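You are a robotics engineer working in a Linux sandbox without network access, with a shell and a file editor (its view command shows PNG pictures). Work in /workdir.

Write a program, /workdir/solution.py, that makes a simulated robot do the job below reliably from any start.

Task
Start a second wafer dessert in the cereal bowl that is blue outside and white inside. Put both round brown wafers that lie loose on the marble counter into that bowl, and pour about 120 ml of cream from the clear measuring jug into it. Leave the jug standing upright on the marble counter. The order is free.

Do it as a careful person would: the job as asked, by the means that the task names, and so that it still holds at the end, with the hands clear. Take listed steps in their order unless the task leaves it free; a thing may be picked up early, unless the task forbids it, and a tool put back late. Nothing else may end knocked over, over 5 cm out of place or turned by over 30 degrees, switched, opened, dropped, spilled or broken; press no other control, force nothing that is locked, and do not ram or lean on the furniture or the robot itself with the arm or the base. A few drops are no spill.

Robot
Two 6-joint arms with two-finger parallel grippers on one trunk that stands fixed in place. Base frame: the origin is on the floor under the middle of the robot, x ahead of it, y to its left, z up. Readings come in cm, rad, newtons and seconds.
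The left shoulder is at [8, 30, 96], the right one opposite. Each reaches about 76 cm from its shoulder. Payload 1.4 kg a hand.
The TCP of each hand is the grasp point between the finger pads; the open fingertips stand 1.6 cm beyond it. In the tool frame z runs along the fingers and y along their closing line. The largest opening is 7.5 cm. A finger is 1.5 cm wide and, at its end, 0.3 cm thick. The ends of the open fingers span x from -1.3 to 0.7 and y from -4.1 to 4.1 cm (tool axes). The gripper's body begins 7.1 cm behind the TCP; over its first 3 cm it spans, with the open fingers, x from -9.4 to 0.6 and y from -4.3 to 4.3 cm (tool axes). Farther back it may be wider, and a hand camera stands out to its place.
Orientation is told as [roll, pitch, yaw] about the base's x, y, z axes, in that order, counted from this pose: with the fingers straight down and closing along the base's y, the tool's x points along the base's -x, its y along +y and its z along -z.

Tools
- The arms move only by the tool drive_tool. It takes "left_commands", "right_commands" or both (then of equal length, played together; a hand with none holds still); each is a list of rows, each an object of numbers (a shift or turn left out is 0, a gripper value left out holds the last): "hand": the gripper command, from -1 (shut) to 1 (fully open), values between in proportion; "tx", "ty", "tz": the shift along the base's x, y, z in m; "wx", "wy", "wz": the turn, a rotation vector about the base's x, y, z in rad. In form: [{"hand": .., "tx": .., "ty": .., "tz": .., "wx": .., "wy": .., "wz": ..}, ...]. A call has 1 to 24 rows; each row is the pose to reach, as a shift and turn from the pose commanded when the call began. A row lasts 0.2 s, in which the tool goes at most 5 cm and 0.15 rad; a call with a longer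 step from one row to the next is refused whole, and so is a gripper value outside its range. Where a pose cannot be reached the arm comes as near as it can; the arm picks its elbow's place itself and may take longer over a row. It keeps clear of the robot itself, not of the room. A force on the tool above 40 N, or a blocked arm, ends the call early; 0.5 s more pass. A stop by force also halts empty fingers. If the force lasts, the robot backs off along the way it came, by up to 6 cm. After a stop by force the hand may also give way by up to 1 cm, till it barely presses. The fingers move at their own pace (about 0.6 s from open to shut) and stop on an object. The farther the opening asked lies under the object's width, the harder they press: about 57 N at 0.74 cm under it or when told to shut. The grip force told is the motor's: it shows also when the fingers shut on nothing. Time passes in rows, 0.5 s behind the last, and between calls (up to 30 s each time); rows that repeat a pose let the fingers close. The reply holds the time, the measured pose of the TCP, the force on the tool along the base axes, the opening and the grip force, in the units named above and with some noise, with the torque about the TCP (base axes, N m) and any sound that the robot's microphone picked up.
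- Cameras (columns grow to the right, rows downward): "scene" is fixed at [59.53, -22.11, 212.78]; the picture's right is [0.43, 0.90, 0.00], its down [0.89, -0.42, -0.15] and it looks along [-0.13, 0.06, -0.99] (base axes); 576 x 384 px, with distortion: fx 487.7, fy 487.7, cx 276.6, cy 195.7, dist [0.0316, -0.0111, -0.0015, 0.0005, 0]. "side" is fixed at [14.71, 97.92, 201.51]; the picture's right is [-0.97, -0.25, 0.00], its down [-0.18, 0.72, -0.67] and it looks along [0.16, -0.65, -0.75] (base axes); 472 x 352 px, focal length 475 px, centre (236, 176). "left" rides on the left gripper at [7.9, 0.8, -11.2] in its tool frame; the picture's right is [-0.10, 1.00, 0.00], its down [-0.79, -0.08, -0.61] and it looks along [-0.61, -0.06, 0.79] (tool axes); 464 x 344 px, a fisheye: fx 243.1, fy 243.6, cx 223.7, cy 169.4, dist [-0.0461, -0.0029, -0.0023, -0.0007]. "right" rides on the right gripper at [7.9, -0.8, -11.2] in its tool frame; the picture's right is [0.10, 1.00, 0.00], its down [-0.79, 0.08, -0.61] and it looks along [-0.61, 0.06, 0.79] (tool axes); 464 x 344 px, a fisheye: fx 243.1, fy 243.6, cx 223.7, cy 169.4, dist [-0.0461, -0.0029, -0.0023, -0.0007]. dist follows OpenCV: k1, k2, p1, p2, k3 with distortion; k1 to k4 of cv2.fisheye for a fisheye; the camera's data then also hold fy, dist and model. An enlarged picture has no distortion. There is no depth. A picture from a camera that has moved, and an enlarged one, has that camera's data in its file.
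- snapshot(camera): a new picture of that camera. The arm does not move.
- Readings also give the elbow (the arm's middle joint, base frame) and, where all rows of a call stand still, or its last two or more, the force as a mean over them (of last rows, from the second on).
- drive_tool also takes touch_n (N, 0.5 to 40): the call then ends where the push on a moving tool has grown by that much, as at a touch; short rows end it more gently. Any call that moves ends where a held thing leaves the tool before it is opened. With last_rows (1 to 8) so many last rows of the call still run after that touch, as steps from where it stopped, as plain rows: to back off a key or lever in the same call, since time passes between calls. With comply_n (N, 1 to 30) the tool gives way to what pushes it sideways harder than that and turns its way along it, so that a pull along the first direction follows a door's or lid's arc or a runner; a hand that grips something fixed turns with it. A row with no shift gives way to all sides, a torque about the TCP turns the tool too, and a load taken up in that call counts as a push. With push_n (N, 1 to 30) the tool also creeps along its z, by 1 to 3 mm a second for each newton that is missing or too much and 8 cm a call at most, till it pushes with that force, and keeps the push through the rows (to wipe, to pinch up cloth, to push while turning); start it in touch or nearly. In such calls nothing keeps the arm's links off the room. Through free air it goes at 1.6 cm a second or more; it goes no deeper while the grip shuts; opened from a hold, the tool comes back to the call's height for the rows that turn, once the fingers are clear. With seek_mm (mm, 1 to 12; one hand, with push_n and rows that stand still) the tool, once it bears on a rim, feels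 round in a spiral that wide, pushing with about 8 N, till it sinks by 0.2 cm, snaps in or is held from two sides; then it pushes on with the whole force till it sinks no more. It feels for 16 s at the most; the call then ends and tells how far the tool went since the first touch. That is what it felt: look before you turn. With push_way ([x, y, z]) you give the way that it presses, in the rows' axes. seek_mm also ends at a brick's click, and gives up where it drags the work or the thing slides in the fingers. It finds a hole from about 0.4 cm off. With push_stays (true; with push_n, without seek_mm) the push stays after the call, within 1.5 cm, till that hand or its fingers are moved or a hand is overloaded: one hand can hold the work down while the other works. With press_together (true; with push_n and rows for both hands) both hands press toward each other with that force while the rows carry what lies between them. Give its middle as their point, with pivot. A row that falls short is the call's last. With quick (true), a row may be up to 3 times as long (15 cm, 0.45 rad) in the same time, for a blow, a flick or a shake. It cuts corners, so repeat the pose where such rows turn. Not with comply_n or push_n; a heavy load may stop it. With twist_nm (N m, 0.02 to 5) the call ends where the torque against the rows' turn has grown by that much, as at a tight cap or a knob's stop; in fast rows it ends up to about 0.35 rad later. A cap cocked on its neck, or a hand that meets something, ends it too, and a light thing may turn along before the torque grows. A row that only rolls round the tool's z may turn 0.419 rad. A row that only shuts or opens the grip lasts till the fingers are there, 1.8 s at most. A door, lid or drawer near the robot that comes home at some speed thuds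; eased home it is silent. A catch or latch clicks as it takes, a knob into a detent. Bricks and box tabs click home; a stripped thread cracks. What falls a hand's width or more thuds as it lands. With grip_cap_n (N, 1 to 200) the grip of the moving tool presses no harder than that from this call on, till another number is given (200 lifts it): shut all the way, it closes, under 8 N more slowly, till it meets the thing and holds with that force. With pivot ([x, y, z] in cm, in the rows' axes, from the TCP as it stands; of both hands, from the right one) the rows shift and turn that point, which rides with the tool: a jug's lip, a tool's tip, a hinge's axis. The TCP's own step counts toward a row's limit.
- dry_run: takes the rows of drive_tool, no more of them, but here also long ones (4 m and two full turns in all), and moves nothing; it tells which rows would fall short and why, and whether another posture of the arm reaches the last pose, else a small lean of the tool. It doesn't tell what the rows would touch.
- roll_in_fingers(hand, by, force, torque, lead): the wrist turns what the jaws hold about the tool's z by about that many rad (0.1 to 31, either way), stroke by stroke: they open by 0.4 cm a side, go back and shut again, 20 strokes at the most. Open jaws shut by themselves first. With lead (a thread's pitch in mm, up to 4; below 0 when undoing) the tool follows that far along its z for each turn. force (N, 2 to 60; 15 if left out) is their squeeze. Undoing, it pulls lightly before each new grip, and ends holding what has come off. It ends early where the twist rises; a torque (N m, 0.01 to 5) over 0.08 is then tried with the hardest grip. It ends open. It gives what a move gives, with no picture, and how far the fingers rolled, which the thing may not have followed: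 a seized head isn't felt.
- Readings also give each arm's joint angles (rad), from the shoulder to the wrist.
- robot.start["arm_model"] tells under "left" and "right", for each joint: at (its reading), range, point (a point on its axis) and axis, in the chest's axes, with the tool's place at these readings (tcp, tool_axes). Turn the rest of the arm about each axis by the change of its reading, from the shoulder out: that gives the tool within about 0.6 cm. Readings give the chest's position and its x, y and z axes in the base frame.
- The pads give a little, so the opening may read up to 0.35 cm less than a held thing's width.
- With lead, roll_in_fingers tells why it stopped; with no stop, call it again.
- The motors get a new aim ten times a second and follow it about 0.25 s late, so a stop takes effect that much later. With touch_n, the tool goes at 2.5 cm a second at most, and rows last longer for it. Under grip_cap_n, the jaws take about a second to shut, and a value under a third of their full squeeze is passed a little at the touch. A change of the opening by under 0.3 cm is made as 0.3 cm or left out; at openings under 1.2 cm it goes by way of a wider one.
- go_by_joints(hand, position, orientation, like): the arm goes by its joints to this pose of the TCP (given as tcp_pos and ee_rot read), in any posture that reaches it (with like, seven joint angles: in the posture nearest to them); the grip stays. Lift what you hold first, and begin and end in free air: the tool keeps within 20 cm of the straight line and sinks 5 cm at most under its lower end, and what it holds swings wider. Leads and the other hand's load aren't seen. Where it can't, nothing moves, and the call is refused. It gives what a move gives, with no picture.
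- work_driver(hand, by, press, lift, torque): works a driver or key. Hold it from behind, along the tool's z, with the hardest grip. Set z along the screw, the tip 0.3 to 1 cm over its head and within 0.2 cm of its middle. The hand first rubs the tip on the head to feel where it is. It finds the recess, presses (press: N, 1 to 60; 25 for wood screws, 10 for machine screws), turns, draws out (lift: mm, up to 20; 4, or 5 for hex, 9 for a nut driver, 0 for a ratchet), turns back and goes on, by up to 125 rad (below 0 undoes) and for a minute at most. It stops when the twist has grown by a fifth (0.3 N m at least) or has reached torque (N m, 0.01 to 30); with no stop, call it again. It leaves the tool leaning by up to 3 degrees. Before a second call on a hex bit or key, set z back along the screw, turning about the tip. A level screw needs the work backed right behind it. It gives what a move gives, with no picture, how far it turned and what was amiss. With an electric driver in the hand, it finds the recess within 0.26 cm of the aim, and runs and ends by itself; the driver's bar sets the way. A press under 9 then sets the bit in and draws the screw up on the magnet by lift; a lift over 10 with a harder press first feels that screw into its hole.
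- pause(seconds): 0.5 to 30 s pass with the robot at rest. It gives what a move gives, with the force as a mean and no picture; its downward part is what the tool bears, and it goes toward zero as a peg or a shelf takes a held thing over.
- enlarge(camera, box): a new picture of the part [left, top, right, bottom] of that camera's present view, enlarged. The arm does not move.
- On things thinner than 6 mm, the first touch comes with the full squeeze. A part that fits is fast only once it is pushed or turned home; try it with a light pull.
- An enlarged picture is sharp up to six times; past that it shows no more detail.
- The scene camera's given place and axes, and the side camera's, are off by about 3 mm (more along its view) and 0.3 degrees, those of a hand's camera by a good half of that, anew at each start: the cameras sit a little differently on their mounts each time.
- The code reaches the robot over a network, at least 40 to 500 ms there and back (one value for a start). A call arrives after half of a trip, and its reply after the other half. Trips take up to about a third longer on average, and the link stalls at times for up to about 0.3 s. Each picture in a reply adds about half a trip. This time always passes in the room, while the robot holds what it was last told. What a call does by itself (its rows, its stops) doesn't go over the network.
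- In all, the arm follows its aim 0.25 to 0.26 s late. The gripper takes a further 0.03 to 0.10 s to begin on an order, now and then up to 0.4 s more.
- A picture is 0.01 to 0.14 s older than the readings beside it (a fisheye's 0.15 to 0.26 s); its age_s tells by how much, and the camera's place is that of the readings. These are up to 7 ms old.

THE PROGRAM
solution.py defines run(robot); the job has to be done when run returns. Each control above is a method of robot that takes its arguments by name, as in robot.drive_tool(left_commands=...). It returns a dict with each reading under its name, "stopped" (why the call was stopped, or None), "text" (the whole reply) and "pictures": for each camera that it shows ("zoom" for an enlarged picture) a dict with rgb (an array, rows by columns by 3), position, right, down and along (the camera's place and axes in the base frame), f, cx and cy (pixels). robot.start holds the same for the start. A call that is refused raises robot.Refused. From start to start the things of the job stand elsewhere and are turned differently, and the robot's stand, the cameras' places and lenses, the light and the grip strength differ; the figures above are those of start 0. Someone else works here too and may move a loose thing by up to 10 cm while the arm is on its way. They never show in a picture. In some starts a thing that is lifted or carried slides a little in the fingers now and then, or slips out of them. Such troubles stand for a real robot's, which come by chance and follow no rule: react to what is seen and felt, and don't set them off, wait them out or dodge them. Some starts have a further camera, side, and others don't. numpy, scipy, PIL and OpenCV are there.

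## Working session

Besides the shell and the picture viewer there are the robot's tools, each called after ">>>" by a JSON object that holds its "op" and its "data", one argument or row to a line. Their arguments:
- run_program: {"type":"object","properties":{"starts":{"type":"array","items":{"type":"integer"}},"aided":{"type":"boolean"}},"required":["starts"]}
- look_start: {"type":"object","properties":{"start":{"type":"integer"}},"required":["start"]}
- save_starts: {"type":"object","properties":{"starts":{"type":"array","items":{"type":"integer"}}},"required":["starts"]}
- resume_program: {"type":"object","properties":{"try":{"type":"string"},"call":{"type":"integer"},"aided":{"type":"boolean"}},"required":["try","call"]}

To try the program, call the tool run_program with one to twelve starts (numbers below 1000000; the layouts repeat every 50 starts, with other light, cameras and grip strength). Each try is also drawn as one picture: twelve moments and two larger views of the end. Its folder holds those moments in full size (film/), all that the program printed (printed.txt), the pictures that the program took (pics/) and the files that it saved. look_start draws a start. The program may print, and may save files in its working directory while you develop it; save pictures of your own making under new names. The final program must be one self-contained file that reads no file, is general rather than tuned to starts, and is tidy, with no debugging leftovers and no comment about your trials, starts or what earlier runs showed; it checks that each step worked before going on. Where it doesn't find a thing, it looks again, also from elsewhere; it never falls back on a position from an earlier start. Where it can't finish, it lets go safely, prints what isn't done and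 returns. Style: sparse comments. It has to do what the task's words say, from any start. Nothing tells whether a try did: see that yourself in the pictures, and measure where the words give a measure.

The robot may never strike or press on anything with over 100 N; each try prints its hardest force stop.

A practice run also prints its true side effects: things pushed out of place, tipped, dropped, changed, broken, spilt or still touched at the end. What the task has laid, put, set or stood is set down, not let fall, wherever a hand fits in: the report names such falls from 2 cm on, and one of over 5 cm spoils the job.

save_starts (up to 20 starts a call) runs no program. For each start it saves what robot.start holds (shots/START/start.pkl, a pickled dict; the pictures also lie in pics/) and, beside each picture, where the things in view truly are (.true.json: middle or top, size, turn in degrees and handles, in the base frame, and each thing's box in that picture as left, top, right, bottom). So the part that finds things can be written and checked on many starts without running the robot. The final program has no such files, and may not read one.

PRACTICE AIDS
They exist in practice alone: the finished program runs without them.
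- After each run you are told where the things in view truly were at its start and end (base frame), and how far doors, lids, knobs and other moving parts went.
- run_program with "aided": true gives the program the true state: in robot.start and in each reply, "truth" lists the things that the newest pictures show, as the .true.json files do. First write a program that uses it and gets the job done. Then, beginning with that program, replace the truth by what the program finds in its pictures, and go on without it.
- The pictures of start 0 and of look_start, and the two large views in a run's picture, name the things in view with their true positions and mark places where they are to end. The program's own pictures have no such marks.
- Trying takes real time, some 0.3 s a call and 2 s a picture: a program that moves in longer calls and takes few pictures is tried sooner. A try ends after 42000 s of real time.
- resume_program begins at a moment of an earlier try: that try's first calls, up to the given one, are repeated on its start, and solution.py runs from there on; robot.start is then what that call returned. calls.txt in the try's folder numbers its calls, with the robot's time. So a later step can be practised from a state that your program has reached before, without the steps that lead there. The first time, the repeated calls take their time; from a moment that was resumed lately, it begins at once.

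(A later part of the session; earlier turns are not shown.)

```bash
cd /workdir; cat src/b_things.py; cat dev/debug.py dev/build.sh dev/pp.sh dev/ed.py
```

```text
# Shapes, as heights and radii over each thing's foot. The jug's x axis points to its handle.
BOWL_RIM = 6.8
BOWL_OUTSIDE = ([0, 0.8, 1.5, 2.5, 3.5, 4.5, 5.5, 6.5, 6.8], [3.4, 3.6, 4.6, 5.7, 6.4, 6.9, 7.2, 7.4, 7.45])
BOWL_INSIDE = ([0.75, 0.95, 1.5, 2.5, 3.13, 4.12, 5.5, 6.8], [3.0, 3.42, 4.15, 5.25, 5.75, 6.33, 6.85, 7.1])
JUG_RIM = 14.42
JUG_OUTSIDE = ([0, JUG_RIM], [5.02, 5.97])
JUG_INSIDE = ([0.35, JUG_RIM], [4.84, 5.77])
JUG_MARKS = np.array([2.0, 3.6, 5.13, 6.62, 8.04, 9.42, 10.74, 12.03])
JUG_LIP = np.array([-7.1, 0, JUG_RIM])
JUG_BAR = 9.45
WAFER = ([0.0, 0.15, 0.3, 0.45, 0.6, 0.7, 0.8], [1.42, 1.42, 1.33, 1.15, 0.88, 0.62, 0.0])
AROUND = np.linspace(-np.pi, np.pi, 72, endpoint=False)
PLACES = np.stack(np.meshgrid(np.arange(28, 82, 0.5), np.arange(-52, 48, 0.5), [COUNTER], indexing="ij"), -1)[:, :, 0]
STANDING = [2, 2, 1e-3, 1e-4, 1e-4, 1e-3]
FROM_HAND = [2, 2, 2, 0.07, 0.07, 1e-3]


def radius(shape, z):
    return np.interp(z, *shape)


def content(shape, level):
    z = np.linspace(shape[0][0], max(level, shape[0][0]), 60)
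    return np.pi * np.mean(radius(shape, z) ** 2) * (z[-1] - z[0])


def shell(shape):
    return np.vstack([ring(radius(shape, z), z, AROUND[::2]) for z in np.linspace(0, shape[0][-1], 14)])


def jug_rim(a):
    return ring(5.88 + 1.21 * np.exp(-(wrap(a - np.pi) / 0.31) ** 2), JUG_RIM, a)


BOWL_BODY = np.vstack([shell(BOWL_OUTSIDE), shell(BOWL_INSIDE)])
JUG_HANDLE = np.array([(x, y, z) for y in (-0.7, 0.7) for x, z in
                       [(9.45, z) for z in np.arange(3.5, 13)] + [(x, 13.4) for x in np.arange(6, 10)]])
JUG_BODY = np.vstack([shell(JUG_OUTSIDE), jug_rim(AROUND), JUG_HANDLE])


def facing(eye, half):
    return bearing(eye) + np.linspace(-half, half, 30)


def bowl_from_above(eye):
    return [circle(7.33, BOWL_RIM, AROUND, "blue", "rise", 0.06)]


def bowl_from_aside(eye):
    z, near = np.arange(1, 6.6, 0.25), facing(eye, 1.3)
    return [circle(7.3, BOWL_RIM, near, "blue", "rise", 0.1),
            circle(7.3, BOWL_RIM, near + np.pi, "colour", "change", 0.1),
            flanks(radius(BOWL_OUTSIDE, z), z, eye, "blue", "fall", 0.1)]


def round_rim(eye):
    return [circle(5.88, JUG_RIM, AROUND, "light", "valley", 0.05, 0.1)]


def jug_from_above(eye):
    a = np.r_[AROUND, np.pi + np.linspace(-0.5, 0.5, 24)]
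    along = unit(jug_rim(a + 0.01) - jug_rim(a))
    return [Edge(jug_rim(a), along, ring(1, 0, a), "light", "valley", 0.06, 0.1)]


def jug_top(eye):
    z, rim = np.linspace(5, 14, 16), jug_from_above(eye)[0]
    return [Edge(rim.points, rim.along, rim.outward, "light", "line", 0.06),
            flanks(radius(JUG_OUTSIDE, z), z, eye, "colour", "change", 0.1)]


def wafer_outline(eye):
    z, near = np.linspace(0.05, 0.78, 25), facing(eye, 1.4)
    return [circle(1.42, 0.05, near, "blue", "rise", 0.15), flanks(radius(WAFER, z), z, eye, "blue", "rise", 0.15)]


def at_places(view, image, points):
    pixels = view.project(PLACES.reshape(-1, 1, 3) + points)
    return (sample(image.astype(np.float32), pixels) * view.shows(pixels)).mean(-1).reshape(PLACES.shape[:2])


def edge_at_places(view, edge):
    points = PLACES.reshape(-1, 1, 3) + edge.points
    pixels = view.project(points)
    normals = unit(view.project(points + 0.05 * edge.outward) - pixels)
    return edge.response(view, pixels, normals, 1.0).mean(-1).reshape(PLACES.shape[:2])


def peaks(score, least, most=3):
    score = ndimage.gaussian_filter(score, 0.5)
    top = (score == ndimage.maximum_filter(score, 7)) & (score > least)
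    return PLACES[top][np.argsort(-score[top])[:most]]


def tints(view):
    """The picture's log colours against those of the marble."""
    colour = view.layer("colour", 0.3)
    pixels = view.project(PLACES[30:70:2, ::2].reshape(-1, 3))
    return (colour - np.median(sample(colour, pixels[view.shows(pixels)][None])[0], 0)).transpose(2, 0, 1)


def bowl_candidates(view):
    r, g, b = tints(view)
    white = (np.abs(r - b) < 0.35) & (g > -0.5)
    inside = np.vstack([ring(k, BOWL_RIM, AROUND[::4]) for k in (2.5, 4.5, 6.3)])
    return peaks(edge_at_places(view, bowl_from_above(None)[0]) * at_places(view, white, inside) ** 2, 0.2)


def jug_candidates(view):
    return peaks(edge_at_places(view, round_rim(None)[0]), 0.15)


def wafer_candidates(view):
    r, g, b = tints(view)
    brown = np.minimum(r - g, g - b) > 0.14
    inside = np.vstack([ring(k, 0.4, AROUND[::9]) for k in (0.4, 0.9)])
    beside = np.vstack([ring(k, 0.4, AROUND[::4]) for k in (2.3, 3.0)])
    places = peaks(at_places(view, brown, inside) - 2 * at_places(view, r - b > 0.3, beside), 0.35, 8)

    def warmth(points, percentile):
        return np.percentile(sample(r - b, view.project(points)[None]), percentile)

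    return [place for place in places if warmth(place + inside, 50) > warmth(place + beside, 80) + 0.33]


def on_jug(places, outward, *look):
    """An edge on the jug's wall, from azimuths in degrees, heights, and outward ways as (round, up)."""
    (a, z), (sideways, upward) = np.transpose(places), np.transpose(outward)
    tangent = ring(1, 0, rad(a) + np.pi / 2)
    return Edge(ring(radius(JUG_OUTSIDE, z), z, rad(a)), upward[:, None] * tangent + sideways[:, None] * UP,
                sideways[:, None] * tangent + upward[:, None] * UP, *look)


def jug_scale():
    """The red marks, their numbers, and the ends of both."""
    marks, numbers, ends = [], [], []
    for i, z in enumerate(JUG_MARKS):
        marks += [((a, z), (0, 1)) for a in np.arange(-109, -94 if i % 2 else -101, 2.5)]
        if i % 2:
            numbers += [((a, z), (0, 1)) for a in np.linspace(-88.5, -79, 5)]
            ends += [((-67 if i == 7 else -77, z + dz), (1, 0)) for dz in np.linspace(-0.12, 0.12, 5)]
        else:
            ends += [((-100.7, z), (1, 0))] * 2
    return [on_jug(*zip(*marks), "red", "ridge", 0.04, 0.05), on_jug(*zip(*numbers), "red", "ridge", 0.04, 0.28),
            on_jug(*zip(*ends), "red", "fall", 0.04, 0.2)]


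def jug_from_aside(eye):
    z, low = np.linspace(3, 13.5, 10), np.linspace(0.5, 2.2, 8)
    return jug_scale() + [circle(4.85, 0.35, facing(eye, 1.1), "light", "fall", 0.1),
                          flanks(radius(JUG_INSIDE, low), low, eye, "colour", "change", 0.1),
                          flanks(radius(JUG_OUTSIDE, z), z, eye, "colour", "change", 0.2)]


def jug_in_hand(eye):
    z = np.linspace(0.5, 9.5, 16)
    return jug_scale() + [circle(5.0, 0.03, facing(eye, 1.1), "colour", "change", 0.1),
                          flanks(radius(JUG_OUTSIDE, z), z, eye, "colour", "change", 0.1)]


def cavity():
    z = np.arange(0.4, JUG_RIM, 0.1)
    r, a = np.sqrt((np.arange(400) + 0.5) / 400), np.arange(400) * 2.39996
    wall = radius(JUG_INSIDE, z)[:, None]
    return ring(wall * r, z[:, None], a + 7 * z[:, None]).reshape(-1, 3), np.repeat(np.pi * wall ** 2 * 0.1 / 400, 400)


JUG_CELLS, JUG_CELL_SIZES = cavity()


def cream_volume(up, height):
    """What the jug holds under the plane at height along up, in the jug's frame."""
    return JUG_CELL_SIZES @ np.clip((height - JUG_CELLS @ up) / 0.2 + 0.5, 0, 1)


def cream_height(up, volume):
    heights = JUG_CELLS @ up
    order = np.argsort(heights)
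    return np.interp(volume, np.cumsum(JUG_CELL_SIZES[order]), heights[order])


def shore(up, height):
    """Points where that plane meets the jug's wall and floor, and how they move as it rises."""
    a = np.linspace(0, 2 * np.pi, 1440, endpoint=False)
    rising = ring(0.066, 1, a)
    points = ring(4.817, 0, a)
    points += rising * ((height - points @ up) / (rising @ up))[:, None]
    dry = points[:, 2] < JUG_INSIDE[0][0]
    points[dry] = ring(JUG_INSIDE[1][0], JUG_INSIDE[0][0], a[dry])
    rising[dry] = up * [1, 1, 0]
    rising /= (rising @ up)[:, None]
    points += rising * (height - points @ up)[:, None]
    run = np.r_[0, np.cumsum(norm(np.diff(points, axis=0), axis=1))]
    even = np.searchsorted(run, np.linspace(0, run[-1], 150, endpoint=False))
    return points[even], rising[even]


def gauge(view, jug, up, volume, span, lean):
    """The cream's surface within span and lean of the given one: its normal, the volume, and how well it shows."""
    points, rising = shore(up, cream_height(up, volume))
    along = unit(np.roll(points, 1, 0) - np.roll(points, -1, 0))
    low = points[:, 2] < 8.5
    edge = Edge(points[low], along[low], rising[low], "colour", "change", 0.08)
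    middle = edge.points.mean(0)
    rises = np.arange(-1, 1, 0.04 / (span + 9 * lean + 0.3)) * (span + 9 * lean + 0.3)
    pixels = view.project(jug(edge.points[:, None] + rises[:, None] * edge.outward[:, None]))
    response = edge.response(view, pixels, edge.in_view(view, jug)[1][:, None], max(1.2, 0.07 * view.scale(jug(middle))))
    response -= ndimage.uniform_filter1d(response, 25, axis=1)
    side, grid = unit(np.cross(up, [0, 1, 0])), np.arange(-lean, lean + 1e-6, 0.01)
    leans = (grid[:, None, None] * side + grid[:, None] * np.cross(up, side)).reshape(-1, 3)
    lifts = np.arange(-span, span + 1e-6, 0.04)
    at = (lifts[:, None, None] - leans @ (edge.points - middle).T - rises[0]) / 0.04
    score = sample(response, np.stack(np.broadcast_arrays(at, np.arange(len(edge.points))), -1)).mean(-1)
    best = np.unravel_index(score.argmax(), score.shape)[0]
    weight = np.maximum(score - 0.8 * score.max(), 1e-9) * (np.abs(lifts - lifts[best]) < 0.25)[:, None]
    middle = middle + np.average(lifts, weights=weight.sum(1)) * up
    up = unit(up + np.average(leans, axis=0, weights=weight.sum(0)))
    return up, cream_volume(up, middle @ up), score.max()


def standing_volume(view, jug):
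    """The cream in the upright jug, seen from well above its surface."""
    top = min(jug.inverse()(view.eye)[2] - 1.5, 8.0)
    return gauge(view, jug, UP, content(JUG_INSIDE, (top + 1) / 2), (top - 1) / 2, 0.02)[1:]


def bowl_level(view, bowl):
    """The height of the cream's outermost edge on the bowl's wall, how well it shows, and how ragged it is."""
    levels, a = np.arange(0.8, 4.6, 0.02), np.linspace(0, 2 * np.pi, 120, endpoint=False)[:, None]
    pixels, outer = (view.project(bowl(ring(radius(BOWL_INSIDE, levels) + more, levels, a))) for more in (0, 0.05))
    response = Edge(None, None, None, "light", "fall", 0.05).response(view, pixels, unit(outer - pixels), 1.2)
    score = ndimage.gaussian_filter1d(response.mean(0), 2.0)
    score = (score - np.median(score)) * (score == ndimage.maximum_filter1d(score, 15)) * (levels < 4.4)
    i = np.flatnonzero(score >= 0.7 * score.max())[-1]
    near = ndimage.gaussian_filter(response / (10 - 9 * response), (0.7, 1.0)) * (np.abs(levels - levels[i]) < 0.37)
    top = near.max(1, keepdims=True)
    weight = np.maximum(near - 0.6 * top, 1e-9) * (np.abs(levels - levels[near.argmax(1), None]) < 0.15)
    edge = weight @ levels / weight.sum(1)
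    bends = np.abs(edge - (np.roll(edge, 4) + np.roll(edge, -4)) / 2)
    return levels[i], score[i], np.median(bends[top[:, 0] >= 0.4 * np.percentile(top, 70)])


def calm_cream(level):
    """Cream at rest climbs the wall a little."""
    return content(BOWL_INSIDE, level - np.interp(level, [2.5, 2.95], [0.19, 0.26]))


def stirred_cream(level):
    return content(BOWL_INSIDE, level + 0.1) * (level > 1.05)


def brown_in_bowl(view, bowl):
    """The places in the bowl, 0.2 cm apart, that wafers cover."""
    cells = np.stack(np.meshgrid(*[np.arange(-6.4, 6.5, 0.2)] * 2, [1.5]), -1).reshape(-1, 3)
    cells = cells[gap(cells, [0, 0]) < 6.4]
    blue = sample(view.layer("blue"), view.project(bowl(cells))[None])[0]
    return cells[blue < np.median(blue) - 0.2]


def from_hand(view):
    return view.eye[2] < COUNTER + 50


def fit_bowl(view, place):
    if from_hand(view):
        bowl, shares = fit(view, bowl_from_aside, Pose(place), FROM_HAND, 3.0)
        return Pose([*bowl.p[:2], COUNTER]), np.mean(shares)
    bowl, (rim,) = fit(view, bowl_from_above, Pose(place), STANDING, 2.0)
    across = sample(view.layer("blue", 0.3), view.project(bowl(ring(np.arange(6.8, 8.2, 0.05), BOWL_RIM, AROUND[:, None]))))
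    blue = np.mean(across.max(1) - np.maximum(across[:, 0], np.minimum(across[:, -1], 0.3)) > 0.08)
    return Pose(bowl.p), min(rim, 2 * blue)


def fit_jug(view, place):
    """The jug by its rim, and its heading by the spout."""
    if from_hand(view):
        first, outline, spread = jug_top, jug_top, FROM_HAND
    else:
        first, outline, spread = round_rim, jug_from_above, STANDING
    jug = fit(view, first, Pose(place), spread, 2.5)[0]
    rim, turned = outline(jug.inverse()(view.eye))[0], [jug * Pose(R=about_z(a)) for a in AROUND]
    jug = max(turned, key=lambda pose: rim.response(view, *(part[None] for part in rim.in_view(view, pose)), 2.0).sum())
    jug, shares = refine(view, outline, jug, spread[:5] + [0.06], jug, (0.4, 0.3, 0.2, 0.15))
    return Pose([*jug.p[:2], COUNTER], about_z(jug.yaw)), shares[0]


def tipped(azimuth, tilt):
    return about_z(azimuth + np.pi) @ turn([0, -tilt, 0])


def brimming_tilt(volume):
    """The tilt at which the jug holds just that much."""
    tilts = rad(np.arange(88, 10, -4))
    return np.interp(volume, [cream_volume(up, JUG_LIP @ up) for up in (tipped(0, a)[2] for a in tilts)], tilts)


# ---- dev only ----
import re as _re
np.set_printoptions(precision=2, suppress=True, linewidth=200)
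_rig = []
_log = open("log.txt", "w")
def _fmt(a):
    if isinstance(a, (float, np.floating)): return f"{a:.2f}"
    if isinstance(a, (list, tuple)): return "[" + " ".join(_fmt(x) for x in a) + "]"
    return str(a)
_print = print
def note(*a):
    r = _rig[0]
    _print(f"#{r.n} t{r.state['clock']:.0f}", *map(_fmt, a), file=_log, flush=True)
def print(*a):
    _print(*a); note("PRINT", *a)
_init, _call = Rig.__init__, Rig.call
def _i(self, robot):
    _rig[:] = [self]; self.n = 0; self.last = {}; _init(self, robot)
def _c(self, name, **k):
    r = _call(self, name, **k); self.n += 1
    if name == "drive_tool":
        odd = [l for l in r["text"].splitlines() if not _re.match(r"\s*(clock|left_|right_|chest|truth|\[|\w+ joints allow)", l)]
        rows = len(k.get("left_commands") or k.get("right_commands"))
        if r["stopped"] or len(odd) > 1 or (odd and len(odd[0]) > 40): note("TEXT", rows, "stopped" if r["stopped"] else "", " | ".join(odd)[:400])
    seen = {}
    for t in r.get("truth", []):
        if t["name"] in ("vanilla wafer", "cereal bowl", "measuring jug") and (t["name"] != "vanilla wafer" or t["centre"][0] < 76):
            seen.setdefault(t["name"], []).append(t)
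    for n, ts in seen.items():
        for t in ts:
            key = np.r_[t["centre"], t.get("tilt", 0) / 5, (t.get("yaw", 0) / 10 if "jug" in n else 0)]
            old = self.last.setdefault(n, [])
            if not any(np.abs(key - o).max() < 0.25 for o in old[-6:]):
                old.append(key); note("      TRUE", n.split()[1], t["centre"], "yaw", t.get("yaw"), "tilt", t.get("tilt"))
    return r
Rig.__init__, Rig.call = _i, _c

def lag(arm):
    def exact(pose):
        q = arm.joints.copy()
        for _ in range(8):
            p, R, places, axes = arm.chain.forward(q[None])
            J = np.concatenate([np.cross(axes[0], p[0] - places[0]), axes[0]], -1).T
            q += np.linalg.solve(J, Pose(p[0], R[0]).way_to(pose))
        return q
    return "dq" + str(np.round(1000 * (exact(arm.aimed) - exact(arm.pose))[1:4]).astype(int)) + " q2 %.3f" % arm.joints[1]
#!/bin/sh
# build.sh [extra dev file...]  -> solution.py with debug hooks
cd /workdir; cat src/[a-z]_*.py dev/debug.py "$@" > solution.py; python3 -c "import ast;ast.parse(open('solution.py').read())" && wc -l solution.py
#!/bin/sh
# pour digest
grep -h " tilt \| P \| B \| U \|state\|PRINT\|TEXT\|bar " runs/$1/log.txt | grep -v TRUE | awk '{ if ($3=="B") {b=$4" "$5} else if ($3=="tilt") {t=$0; sub(/^[^ ]* [^ ]* tilt /,"",t); sub(/dq.*/,"",t)} else if ($3=="P") {p=$0; sub(/^[^ ]* /,"",p); print p,"("b")",t; b=""} else print }' | tr -s ' ' | cut -c1-230
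def sub(f,a,b):
    f='/workdir/src/'+f; s=open(f).read(); assert s.count(a)==1,(f,a,s.count(a)); open(f,'w').write(s.replace(a,b))
def between(f,a,b,new):
    f='/workdir/src/'+f; s=open(f).read(); assert s.count(a)==1,(f,a,s.count(a)); i=s.index(a); j=s.index(b,i) if b else len(s); open(f,'w').write(s[:i]+new+s[j:])
```

```bash
cd /workdir; cat src/f_jug.py src/g_pour.py
```

```text
RIM_OPENING = 4.5
RIM_GRIP = 25
BAR_OPENING = 3.6
CARRY_HEIGHT = 3.0
HEADROOM = 1.6
JUG_FARTHEST = 62.0
JUG_LOWER = JUG_BODY[(JUG_BODY[:, 2] < 11) & (JUG_BODY[:, 0] < 6)]


def by_handle(pitch):
    """The hand in the jug's frame, with the handle's bar between its fingertips."""
    y, z = (np.interp(pitch, rad([62, 70, 77]), part) for part in ([-0.8, -0.4, -0.1], [7.3, 7.4, 8.0]))
    return Pose([JUG_BAR, y, z], aim(np.pi / 2, pitch))


def before_handle(hand):
    """Far enough back and up for the hand's camera to look down on the cream."""
    back = backed(hand, 7.0)
    return back.moved((11.0 - back(HAND_CAMERA)[2]) * UP)


def by_rim(a, way, pitch):
    """The hand in the jug's frame, with the wall between its fingertips."""
    return Pose(ring(5.8, JUG_RIM - 0.4, a), aim(a + way * np.pi / 2, pitch))


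def over_jug(hand):
    return backed(hand, 5).moved(4 * UP)


def pouring(bowl, azimuth, tilt):
    """The jug's pose at this tilt, low and clear of the counter and of the bowl."""
    short = np.interp(tilt, rad([0, 32]), [9.5, 2.8])
    past_rim = BOWL_RIM + 0.4 + (7.45 - short + 0.85 / np.cos(tilt)) / np.tan(tilt + 0.066)
    past_counter = CARRY_HEIGHT + JUG_RIM * np.cos(tilt) - 2.1 * np.sin(tilt)
    R = tipped(azimuth, tilt)
    height = max(past_rim, past_counter, BOWL_RIM + 2.8) + np.interp(tilt, rad([0, 40]), [0, HEADROOM])
    return Pose(bowl - short * heading(azimuth) + height * UP - R @ JUG_LIP, R)


def round_bowl(bowl, a, b):
    """Upright poses from a to b that keep their distance from the bowl."""
    swing, by = wrap(bearing(b.p - bowl) - bearing(a.p - bowl)), wrap(b.yaw - a.yaw)
    poses = []
    for share in np.linspace(0, 1, 2 + int(max(norm(b.p - a.p) / 1.5, abs(by) / 0.06))):
        p = bowl + heading(bearing(a.p - bowl) + swing * share) * (gap(a.p, bowl) * (1 - share) + gap(b.p, bowl) * share)
        poses.append(Pose([*p[:2], a.p[2] + (b.p[2] - a.p[2]) * share], about_z(a.yaw + by * share)))
    return poses


def plan_pour(scene):
    """The arm, grasp and spout azimuth for the pour, and how the jug has to stand for that grasp."""
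    bowl, plans = scene.bowl(BOWL_BODY), []
    room = min(2, apart(scene.jug(JUG_BODY), bowl) - 0.1)
    azimuths = rad(np.arange(30, 116, 5))
    nearer = min(0, max(JUG_FARTHEST, scene.front + 5) - scene.jug.p[0])
    stands = [scene.jug.moved([nearer * bool(shift or by), shift, 0], rad(by) * UP)
              for shift in (0, 4, 8, -4) for by in range(-180, 180, 10)]
    stands = [jug for jug in stands if np.sin(jug.yaw) < 0.3 and apart(jug(JUG_BODY), bowl) > room]
    effort = np.array([1.5 * (shift + by > 0.01) + 0.15 * shift + 0.4 * by for shift, by in map(scene.jug.off, stands)])
    for arm in scene.arms:
        # The farther out the jug is held, the more the arm sags.
        reach = np.array([gap(pouring(scene.bowl.p, azimuth, rad(55))([0, 0, 4]), arm.chain.points[1]) for azimuth in azimuths])
        strain = 0.2 * np.maximum(reach - 52, 0) + 0.5 * np.abs(azimuths - rad(85))
        for pitch in rad([62, 70, 77]):
            hand = by_handle(pitch)
            paths = [[pouring(scene.bowl.p, azimuth, rad(tilt)) * hand for tilt in (0, 25, 45, 60, 78)] for azimuth in azimuths]
            pours = scene.merits(arm, paths, 1.0, bowl) - strain
            paths = [[jug * hand, jug * backed(hand, 4), jug * before_handle(hand), (jug * hand).moved(4 * UP)] for jug in stands]
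            picks = scene.merits(arm, paths, BAR_OPENING, bowl) - effort
            plans.append((pours.max() + picks.max() - pitch, arm, hand, azimuths[pours.argmax()], stands[picks.argmax()]))
    note("pour plans", [(p[0], p[1].side, np.degrees(p[3]), np.degrees(p[4].yaw), p[4].p[1] - scene.jug.p[1]) for p in plans])
    merit, *plan = max(plans, key=lambda plan: plan[0])
    if merit == -np.inf:
        raise Trouble("no hand can pour from the jug into the bowl")
    return plan


def plan_swivel(scene, goal):
    """The arm, its pinch on the jug's rim, and the jug's poses while it is turned toward goal."""
    bowl, short, plans = scene.bowl(BOWL_BODY), wrap(goal.yaw - scene.jug.yaw), []
    room = min(1.5, apart(scene.jug(JUG_BODY), bowl) - 0.1)
    hands = [by_rim(rad(side * a), way, rad(pitch)) for a in range(30, 151, 15) for side in (1, -1)
             for way in (1, -1) for pitch in range(15, 61, 9)]
    cramped = np.array([[abs(hand.p[0]) > 4.5] for hand in hands])
    for by in (short, short - np.copysign(2 * np.pi, short)):
        shares = np.linspace(0, 1, 2 + int(abs(by) / rad(15)))
        early = np.minimum(shares * max(1, abs(by) / rad(45)), 1)
        jugs = [scene.jug.moved((goal.p - scene.jug.p) * [first, share, 0], UP * by * share) for first, share in zip(early, shares)]
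        if min(apart(jug(JUG_BODY), bowl) for jug in jugs) < room:
            continue
        paths = [[jug * hand, jug * over_jug(hand)] for hand in hands for jug in jugs]
        # Other things stand on the counter's far side, so the hand keeps to the near one.
        depth = hand_at([path[0] for path in paths], RIM_OPENING)[0][..., 0].max(1) - scene.jug.p[0]
        for arm in scene.arms:
            merits = scene.merits(arm, paths, RIM_OPENING, bowl) - np.where(depth > 10, np.inf, 0.1 * np.maximum(depth - 4, 0))
            merits = np.minimum.accumulate(merits.reshape(len(hands), -1), axis=1) - cramped
            merits = (merits + 5 * shares - abs(by) + 1.5 * (shares == 1))[:, 1:]
            i, j = np.unravel_index(merits.argmax(), merits.shape)
            plans.append((merits[i, j], arm, hands[i], jugs[:j + 2]))
    note("strokes", [(p[0], p[1].side, p[2].p, np.degrees(np.arccos(-p[2].R[2, 2])), np.degrees(p[3][-1].yaw)) for p in plans])
    if all(plan[0] == -np.inf for plan in plans):
        raise Trouble("the jug can't be turned")
    return max(plans, key=lambda plan: plan[0])[1:]


def swivel(scene, goal):
    """Turns the jug on the counter by its rim, so that its handle can be taken."""
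    arm, hand, jugs = plan_swivel(scene, goal)
    jug = scene.jug
    arm.travel(jug * over_jug(hand), scene.things(), RIM_OPENING)
    for hover, near, search in ((over_jug(hand), 0.8, 3.0), (hand.moved(3.2 * UP), 0.4, 1.2)):
        arm.settle(jug * hover, near)
        jug, shares, _ = scene.sight(arm, jug_top, jug, FROM_HAND, search)
        if np.mean(shares) < 0.45:
            raise Trouble("the jug isn't where it was seen")
    try:
        for height in (2.4, 1.0, 0):
            arm.settle(jug * hand.moved(height * UP), 0.35, tries=2)
        slack = arm.lead
        arm.grip(0, grip_cap_n=RIM_GRIP)
        note("rim", arm.width, arm.read("finger_force"))
        held = scene.jug.inverse() * arm.pose
        way = [pose for a, b in zip(jugs, jugs[1:]) for pose in line(a * held, b * held, 0.7, 0.07)]
        for i in range(0, len(way), 6):
            if not 0.1 < arm.width < 1.5:
                raise Trouble("the jug's rim isn't held")
            reached = arm.follow(way[i:i + 6])
            note("stroke", arm.pose.p - way[i:i + 6][-1].p, np.degrees(turn_of(arm.pose.R @ way[i:i + 6][-1].R.T)), arm.width, arm.lead)
            scene.jug = arm.pose * held.inverse()
            if not reached:
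                break
        arm.command(line(arm.aimed, arm.pose.plus(slack), 0.5, 0.04))
    finally:
        arm.grip(RIM_OPENING)
        arm.glide(arm.pose.moved(3.5 * UP), over_jug(arm.pose), step=1.2)


PORTION = 120
SHORTFALL = 13
LOAD_SAG = np.array([0, -0.06, 0])
ONSET = rad(3.2)


class Portion:
    """What has gone into the bowl, by three measures."""

    def __init__(self, scene):
        self.scene, self.full, self.metered, self.lost = scene, None, 0.0, 0.0

    def begin(self, volume):
        self.full, self.metered, self.lost = self.full or volume, self.poured, np.nan
        return self.metered

    def jug_holds(self, volume):
        self.lost = (self.full or volume) - volume

    @property
    def poured(self):
        shown = self.scene.cream if abs(self.scene.cream - self.metered) < 50 else np.nan
        if np.isnan(shown) and not np.isnan(self.lost):
            return self.lost
        return np.nanmedian([self.metered, self.lost, shown])

    @property
    def due(self):
        return self.poured < PORTION - SHORTFALL


class Meter:
    """Follows the amount while it runs: by the bowl's level where the jug's level or its tilt bear that out."""

    def __init__(self, amount):
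        self.amount, self.rate = amount, 0.0
        self.history, self.offsets, self.calm_offset = [], np.full(2, amount), None

    def in_bowl(self, level, ragged, expected):
        """Stirred cream has a ragged edge that lies farther in than the smooth one of calm cream."""
        stirred, calm = stirred_cream(level), calm_cream(level)
        if level > 1.3 and (abs(stirred - expected) - abs(calm - expected)) / 12 > 3 * np.log(ragged / 0.0105 + 1e-3):
            if self.calm_offset is None:
                self.calm_offset = np.clip(0.8 * (expected - calm), -12, 12)
            return calm + self.calm_offset
        return stirred

    def update(self, clock, edge, by_jug, by_tilt):
        own = np.array([by_jug, by_tilt])
        guesses = np.r_[own + self.offsets, self.amount + self.rate * (clock - self.history[-1][0] if self.history else 0)]
        amount = np.nanmedian(guesses)
        seen = self.in_bowl(*edge, amount) if edge else np.nan
        if seen > 0 and np.nanmin(np.abs(seen - guesses)) < 25:
            amount = seen
            self.offsets += 0.5 * np.nan_to_num(seen - guesses[:2])
        self.history.append((clock, amount))
        if len(self.history) > 3:
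            times, amounts = np.transpose(self.history[-4:])
            rate, self.amount = np.polyfit(times - clock, amounts, 1)
            self.rate = np.clip(rate, 0, 15)
        note("P", "B", seen, "J T F", guesses, "->", amount, "=", self.amount, "rate", self.rate)


class Pour:
    """Takes the jug by its handle, pours from it and stands it back.

    The soft wrist leans more than it reads. That sag, about the jug's heading, is taken from the cream's surface.
    """

    def __init__(self, scene, portion, arm, hand, azimuth):
        self.scene, self.rig, self.portion = scene, scene.rig, portion
        self.arm, self.hand, self.azimuth = arm, hand, azimuth
        self.grip, self.sag, self.slope = hand.inverse(), np.zeros(3), 0.0
        self.bowl_shows, self.stops = True, 0
        self.stand = self.offset = self.slack = self.volume = None

    @staticmethod
    def frame(jug):
        return about_z(bearing(jug.R[:, 1]) - np.pi / 2)

    @property
    def jug(self):
        tool = self.arm.pose
        return tool.moved(rotation=self.frame(tool * self.grip) @ self.sag) * self.grip

    @property
    def bowl(self):
        return self.scene.bowl.p + self.offset

    def tool(self, jug):
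        return (jug * self.grip.inverse()).moved(rotation=-self.frame(jug) @ self.sag)

    def level(self, up, gain=1.0):
        """Corrects the sag by the true upward way in the jug's frame."""
        self.sag = self.sag + gain * np.cross(self.jug.R @ up, UP) @ self.frame(self.jug)

    def held(self):
        return 0.6 < self.arm.width < 1.5

    def check_hold(self, goal):
        if not self.held():
            raise Trouble("the jug has slipped out")
        if np.any(self.arm.pose.off(goal) > (4.5, 0.2)):
            raise Trouble("the jug doesn't follow its way")

    def go(self, jugs, swing=0.04):
        for i in range(0, len(jugs), 4):
            stops = [self.tool(jug) for jug in jugs[i:i + 4]]
            try:
                self.arm.glide(*stops, step=1.0, swing=swing)
            except Sagged:
                self.stops += 1
                if self.stops > 5 or not self.held():
                    raise
                continue
            note("go", self.arm.pose.p - stops[-1].p, np.degrees(turn_of(self.arm.pose.R @ stops[-1].R.T)), self.arm.width, self.arm.lead[:3], lag(self.arm))
            self.check_hold(stops[-1])

    def sight(self, expected, search):
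        jug, shares, view = self.scene.sight(self.arm, jug_from_aside, expected, [2, 2, 2, 0.07, 0.07, 0.06], search)
        if np.mean(shares[:3]) < 0.4:
            raise Trouble("the jug isn't where it was seen")
        return jug, view

    def measure(self, expected, search):
        """Finds the standing jug from before its handle and reads what it holds."""
        jug, view = self.sight(expected, search)
        self.volume, sure = standing_volume(view, jug)
        note("U", self.volume, sure, "POURED", (self.portion.full or self.volume) - self.volume)
        if sure < 0.08:
            raise Trouble("the cream in the jug doesn't show")
        self.portion.jug_holds(self.volume)
        return jug

    def take(self, jug):
        arm, hand = self.arm, self.hand
        arm.settle(jug * backed(hand, 4.2), 0.3)
        jug, _ = self.sight(jug, 1.0)
        for back in (3.0, 1.5, 0):
            arm.settle(jug * backed(hand, back), 0.35, tries=2, step=0.7)
            note("approach", back, jug.inverse()(arm.pose.p) - backed(hand, back).p)
        self.grip = arm.pose.inverse() * self.sight(jug, 1.0)[0]
        self.level(UP)
        self.stand, self.slack = self.jug, (arm.lead, self.sag)
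        self.offset = self.stand.p - self.scene.jug.p
        arm.grip(0, grip_cap_n=200)
        note("bar", arm.width, arm.read("finger_force"), "offset", self.offset, "sag", np.degrees(self.sag))
        if not self.held() or not self.check_grip() or norm(self.grip.inverse().p - hand.p) > 1.5:
            raise Trouble("the jug's handle isn't held well")

    def check_grip(self):
        """Measures how the jug sits in the fingers. Gives the view, or None if the jug doesn't show well."""
        jug = self.arm.pose * self.grip
        view = self.rig.close_look(self.arm.side, jug(JUG_LOWER), 1)
        for search in (0.8, 2.5):
            found, shares = fit(view, jug_in_hand, jug, [1, 1, 1, 0.06, 0.06, 0.06], search)
            note("grip", (found.inverse() * self.arm.pose).p, np.degrees(turn_of(found.R.T @ jug.R)), np.array(shares))
            if np.mean(shares[:3]) > 0.5:
                self.grip = self.arm.pose.inverse() * found
                return view

    def check_bowl(self):
        before = self.scene.bowl
        self.scene.find_bowl()
        if gap(before.p, self.scene.bowl.p) > 1.5:
            raise Trouble("the bowl has been moved")

    def lift(self):
        self.sag = self.sag + LOAD_SAG
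        goal = self.stand.moved(CARRY_HEIGHT * UP)
        for _ in range(8):
            self.go([self.jug.toward(goal, 0.8)])
            if self.jug.p[2] > goal.p[2] - 1.0 or self.stops:
                return
        raise Trouble("the jug doesn't come off the counter")

    def read_jug(self, volume, span, lean, gain, running=False):
        """What the tilted jug holds, by the hand camera. Running cream slopes toward the lip."""
        view = self.check_grip()
        if not view:
            return np.nan
        expected = turn([0, self.slope, 0]) @ self.jug.R[2]
        up, volume, sure = gauge(view, self.arm.pose * self.grip, expected, volume, span, lean)
        note("J", np.degrees(self.jug.lean), np.degrees(np.arccos(up[2])), np.degrees(up[1]), volume, sure, "slope", np.degrees(self.slope))
        if sure < 0.08:
            return np.nan
        if running:
            self.slope += gain * np.cross(expected, up)[1]
        else:
            self.level(up, gain)
        return volume

    def read_bowl(self):
        """The cream's edge in the bowl, by the scene camera, as long as the arm doesn't hide it."""
        if not self.bowl_shows:
            return None
        view = self.rig.close_look("scene", self.scene.bowl.p + 4 * UP, 8.5)
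        bowl, share = fit_bowl(view, self.scene.bowl.p)
        if share < 0.3 or gap(bowl.p, self.scene.bowl.p) > 1.5:
            self.bowl_shows = False
            self.check_bowl()
            return None
        level, sure, ragged = bowl_level(view, bowl)
        note("B", level, "%.2f/%.0f" % (sure, 1000 * ragged), share, bowl.p)
        return (level, ragged) if sure > 0.09 else None

    def tilt_by(self, step):
        """Small steps use up the headroom, so that the shoulder needn't rise."""
        arm, jug = self.arm, self.jug
        now, then = (pouring(self.bowl, self.azimuth, jug.lean + by) for by in (0, step))
        if step > rad(2) or jug.p[2] < now.p[2] - HEADROOM - 0.6:
            arm.glide(self.tool(then), step=1.0, swing=0.03)
        else:
            way = self.tool(now).way_to(self.tool(then))
            way[:3] = (way[:3] + 0.3 * (now(JUG_LIP) - jug(JUG_LIP))) * [1, 1, 0]
            arm.creep(way)
        note("tilt", np.degrees(step), np.degrees(self.jug.lean), "lip", self.jug(JUG_LIP) - self.bowl, "dz", self.jug.p[2] - then.p[2], "sag", np.degrees(self.sag), "lead", arm.lead[2], lag(arm))
        self.check_hold(self.tool(then))

    def meter(self):
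        """Tilts the jug by small steps till the portion is in the bowl."""
        brim = brimming_tilt(self.volume)
        tilts = np.linspace(0, brim - rad(9), 17)
        self.go([pouring(self.bowl, self.azimuth, tilt) for tilt in tilts[1:]])
        if self.arm.lost_lead is not None:
            self.go([pouring(self.bowl, self.azimuth, tilts[-1])])
        self.read_jug(self.volume - 12, 0.2, 0.1, 1.0)
        before = self.portion.begin(self.volume)
        limit = brimming_tilt(self.volume + before - PORTION) + ONSET + rad(4)
        meter, dry = Meter(before), []
        for _ in range(70):
            wanted = np.interp(PORTION - meter.amount, [15, 60], [3.5, 7.0])
            self.tilt_by(max(0.5 * (brim + rad(1) - self.jug.lean), rad(np.clip(0.085 * (2 * wanted - meter.rate), 0, 0.9))))
            left = self.read_jug(self.volume - 12 + before - meter.amount, 0.6, 0.03, 0.3, meter.amount > before + 12)
            if left > 0 and self.jug.lean < brim + rad(1.5):
                dry.append(left)
            up = tipped(0, self.jug.lean - ONSET)[2]
            meter.update(self.rig.state["clock"], self.read_bowl(), 0.88 * (np.median(dry or [self.volume - 12]) - left),
                         max(0, self.volume - cream_volume(up, JUG_LIP @ up)))
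            self.portion.metered = meter.amount
            if meter.amount + 1.6 * meter.rate > PORTION - 1 or self.jug.lean > limit:
                break

    def right_jug(self):
        if self.jug.lean > 0.2:
            self.go([pouring(self.bowl, self.azimuth, tilt) for tilt in np.arange(0, self.jug.lean - 0.05, 0.07)[::-1]], 0.075)

    def carry_back(self):
        ahead, aside, _ = self.stand.p - self.bowl
        clear = np.sqrt(max(14.0 ** 2 - ahead ** 2, aside ** 2))
        goal = self.stand.moved([0, np.copysign(clear, aside) - aside, CARRY_HEIGHT])
        self.check_grip()
        self.go(round_bowl(self.bowl, self.jug.moved((goal.p - self.jug.p)[2] * UP), goal))

    def lower(self):
        self.check_grip()
        place = Pose([*self.jug.p[:2], self.stand.p[2]], self.frame(self.jug))
        self.go([place.moved(1.5 * UP)])
        lead, self.sag = self.slack
        goal = self.tool(place)
        self.arm.command(line(self.arm.aimed, goal.plus(lead), 0.5, 0.02))
        for _ in range(3):
            note("down", self.arm.pose.p - goal.p, np.degrees(turn_of(self.arm.pose.R @ goal.R.T)))
            if self.arm.pose.p[2] > goal.p[2] + 0.3:
                self.arm.glide(goal, step=0.4, swing=0.02)

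    def put_back(self):
        for stage in (self.right_jug, self.carry_back, self.lower):
            for _ in range(3):
                self.stops = 0
                try:
                    if self.held():
                        stage()
                    break
                except Trouble as trouble:
                    print(f"While the jug is put back, {trouble}.")

    def let_go(self):
        jug = self.arm.pose * self.grip
        self.arm.grip(BAR_OPENING)
        self.arm.glide(backed(self.arm.pose, 4), jug * before_handle(self.hand), step=1.0)
        return jug

    def run(self):
        start = self.scene.jug * before_handle(self.hand)
        self.arm.travel(start, self.scene.things(), BAR_OPENING)
        self.arm.settle(start, 0.9)
        jug, lifted = self.measure(self.scene.jug, 3.0), False
        before = self.volume
        if not self.portion.due:
            return
        try:
            self.take(jug)
            self.check_bowl()
            lifted = True
            self.lift()
            self.check_grip()
            self.go(round_bowl(self.bowl, self.stand.moved(CARRY_HEIGHT * UP), pouring(self.bowl, self.azimuth, 0)))
            self.check_grip()
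            self.check_bowl()
            self.meter()
        finally:
            if lifted:
                self.put_back()
            jug = self.let_go()
        self.measure(jug, 2.0)
        if self.volume > before - 5:
            raise Trouble("no cream has run")
```

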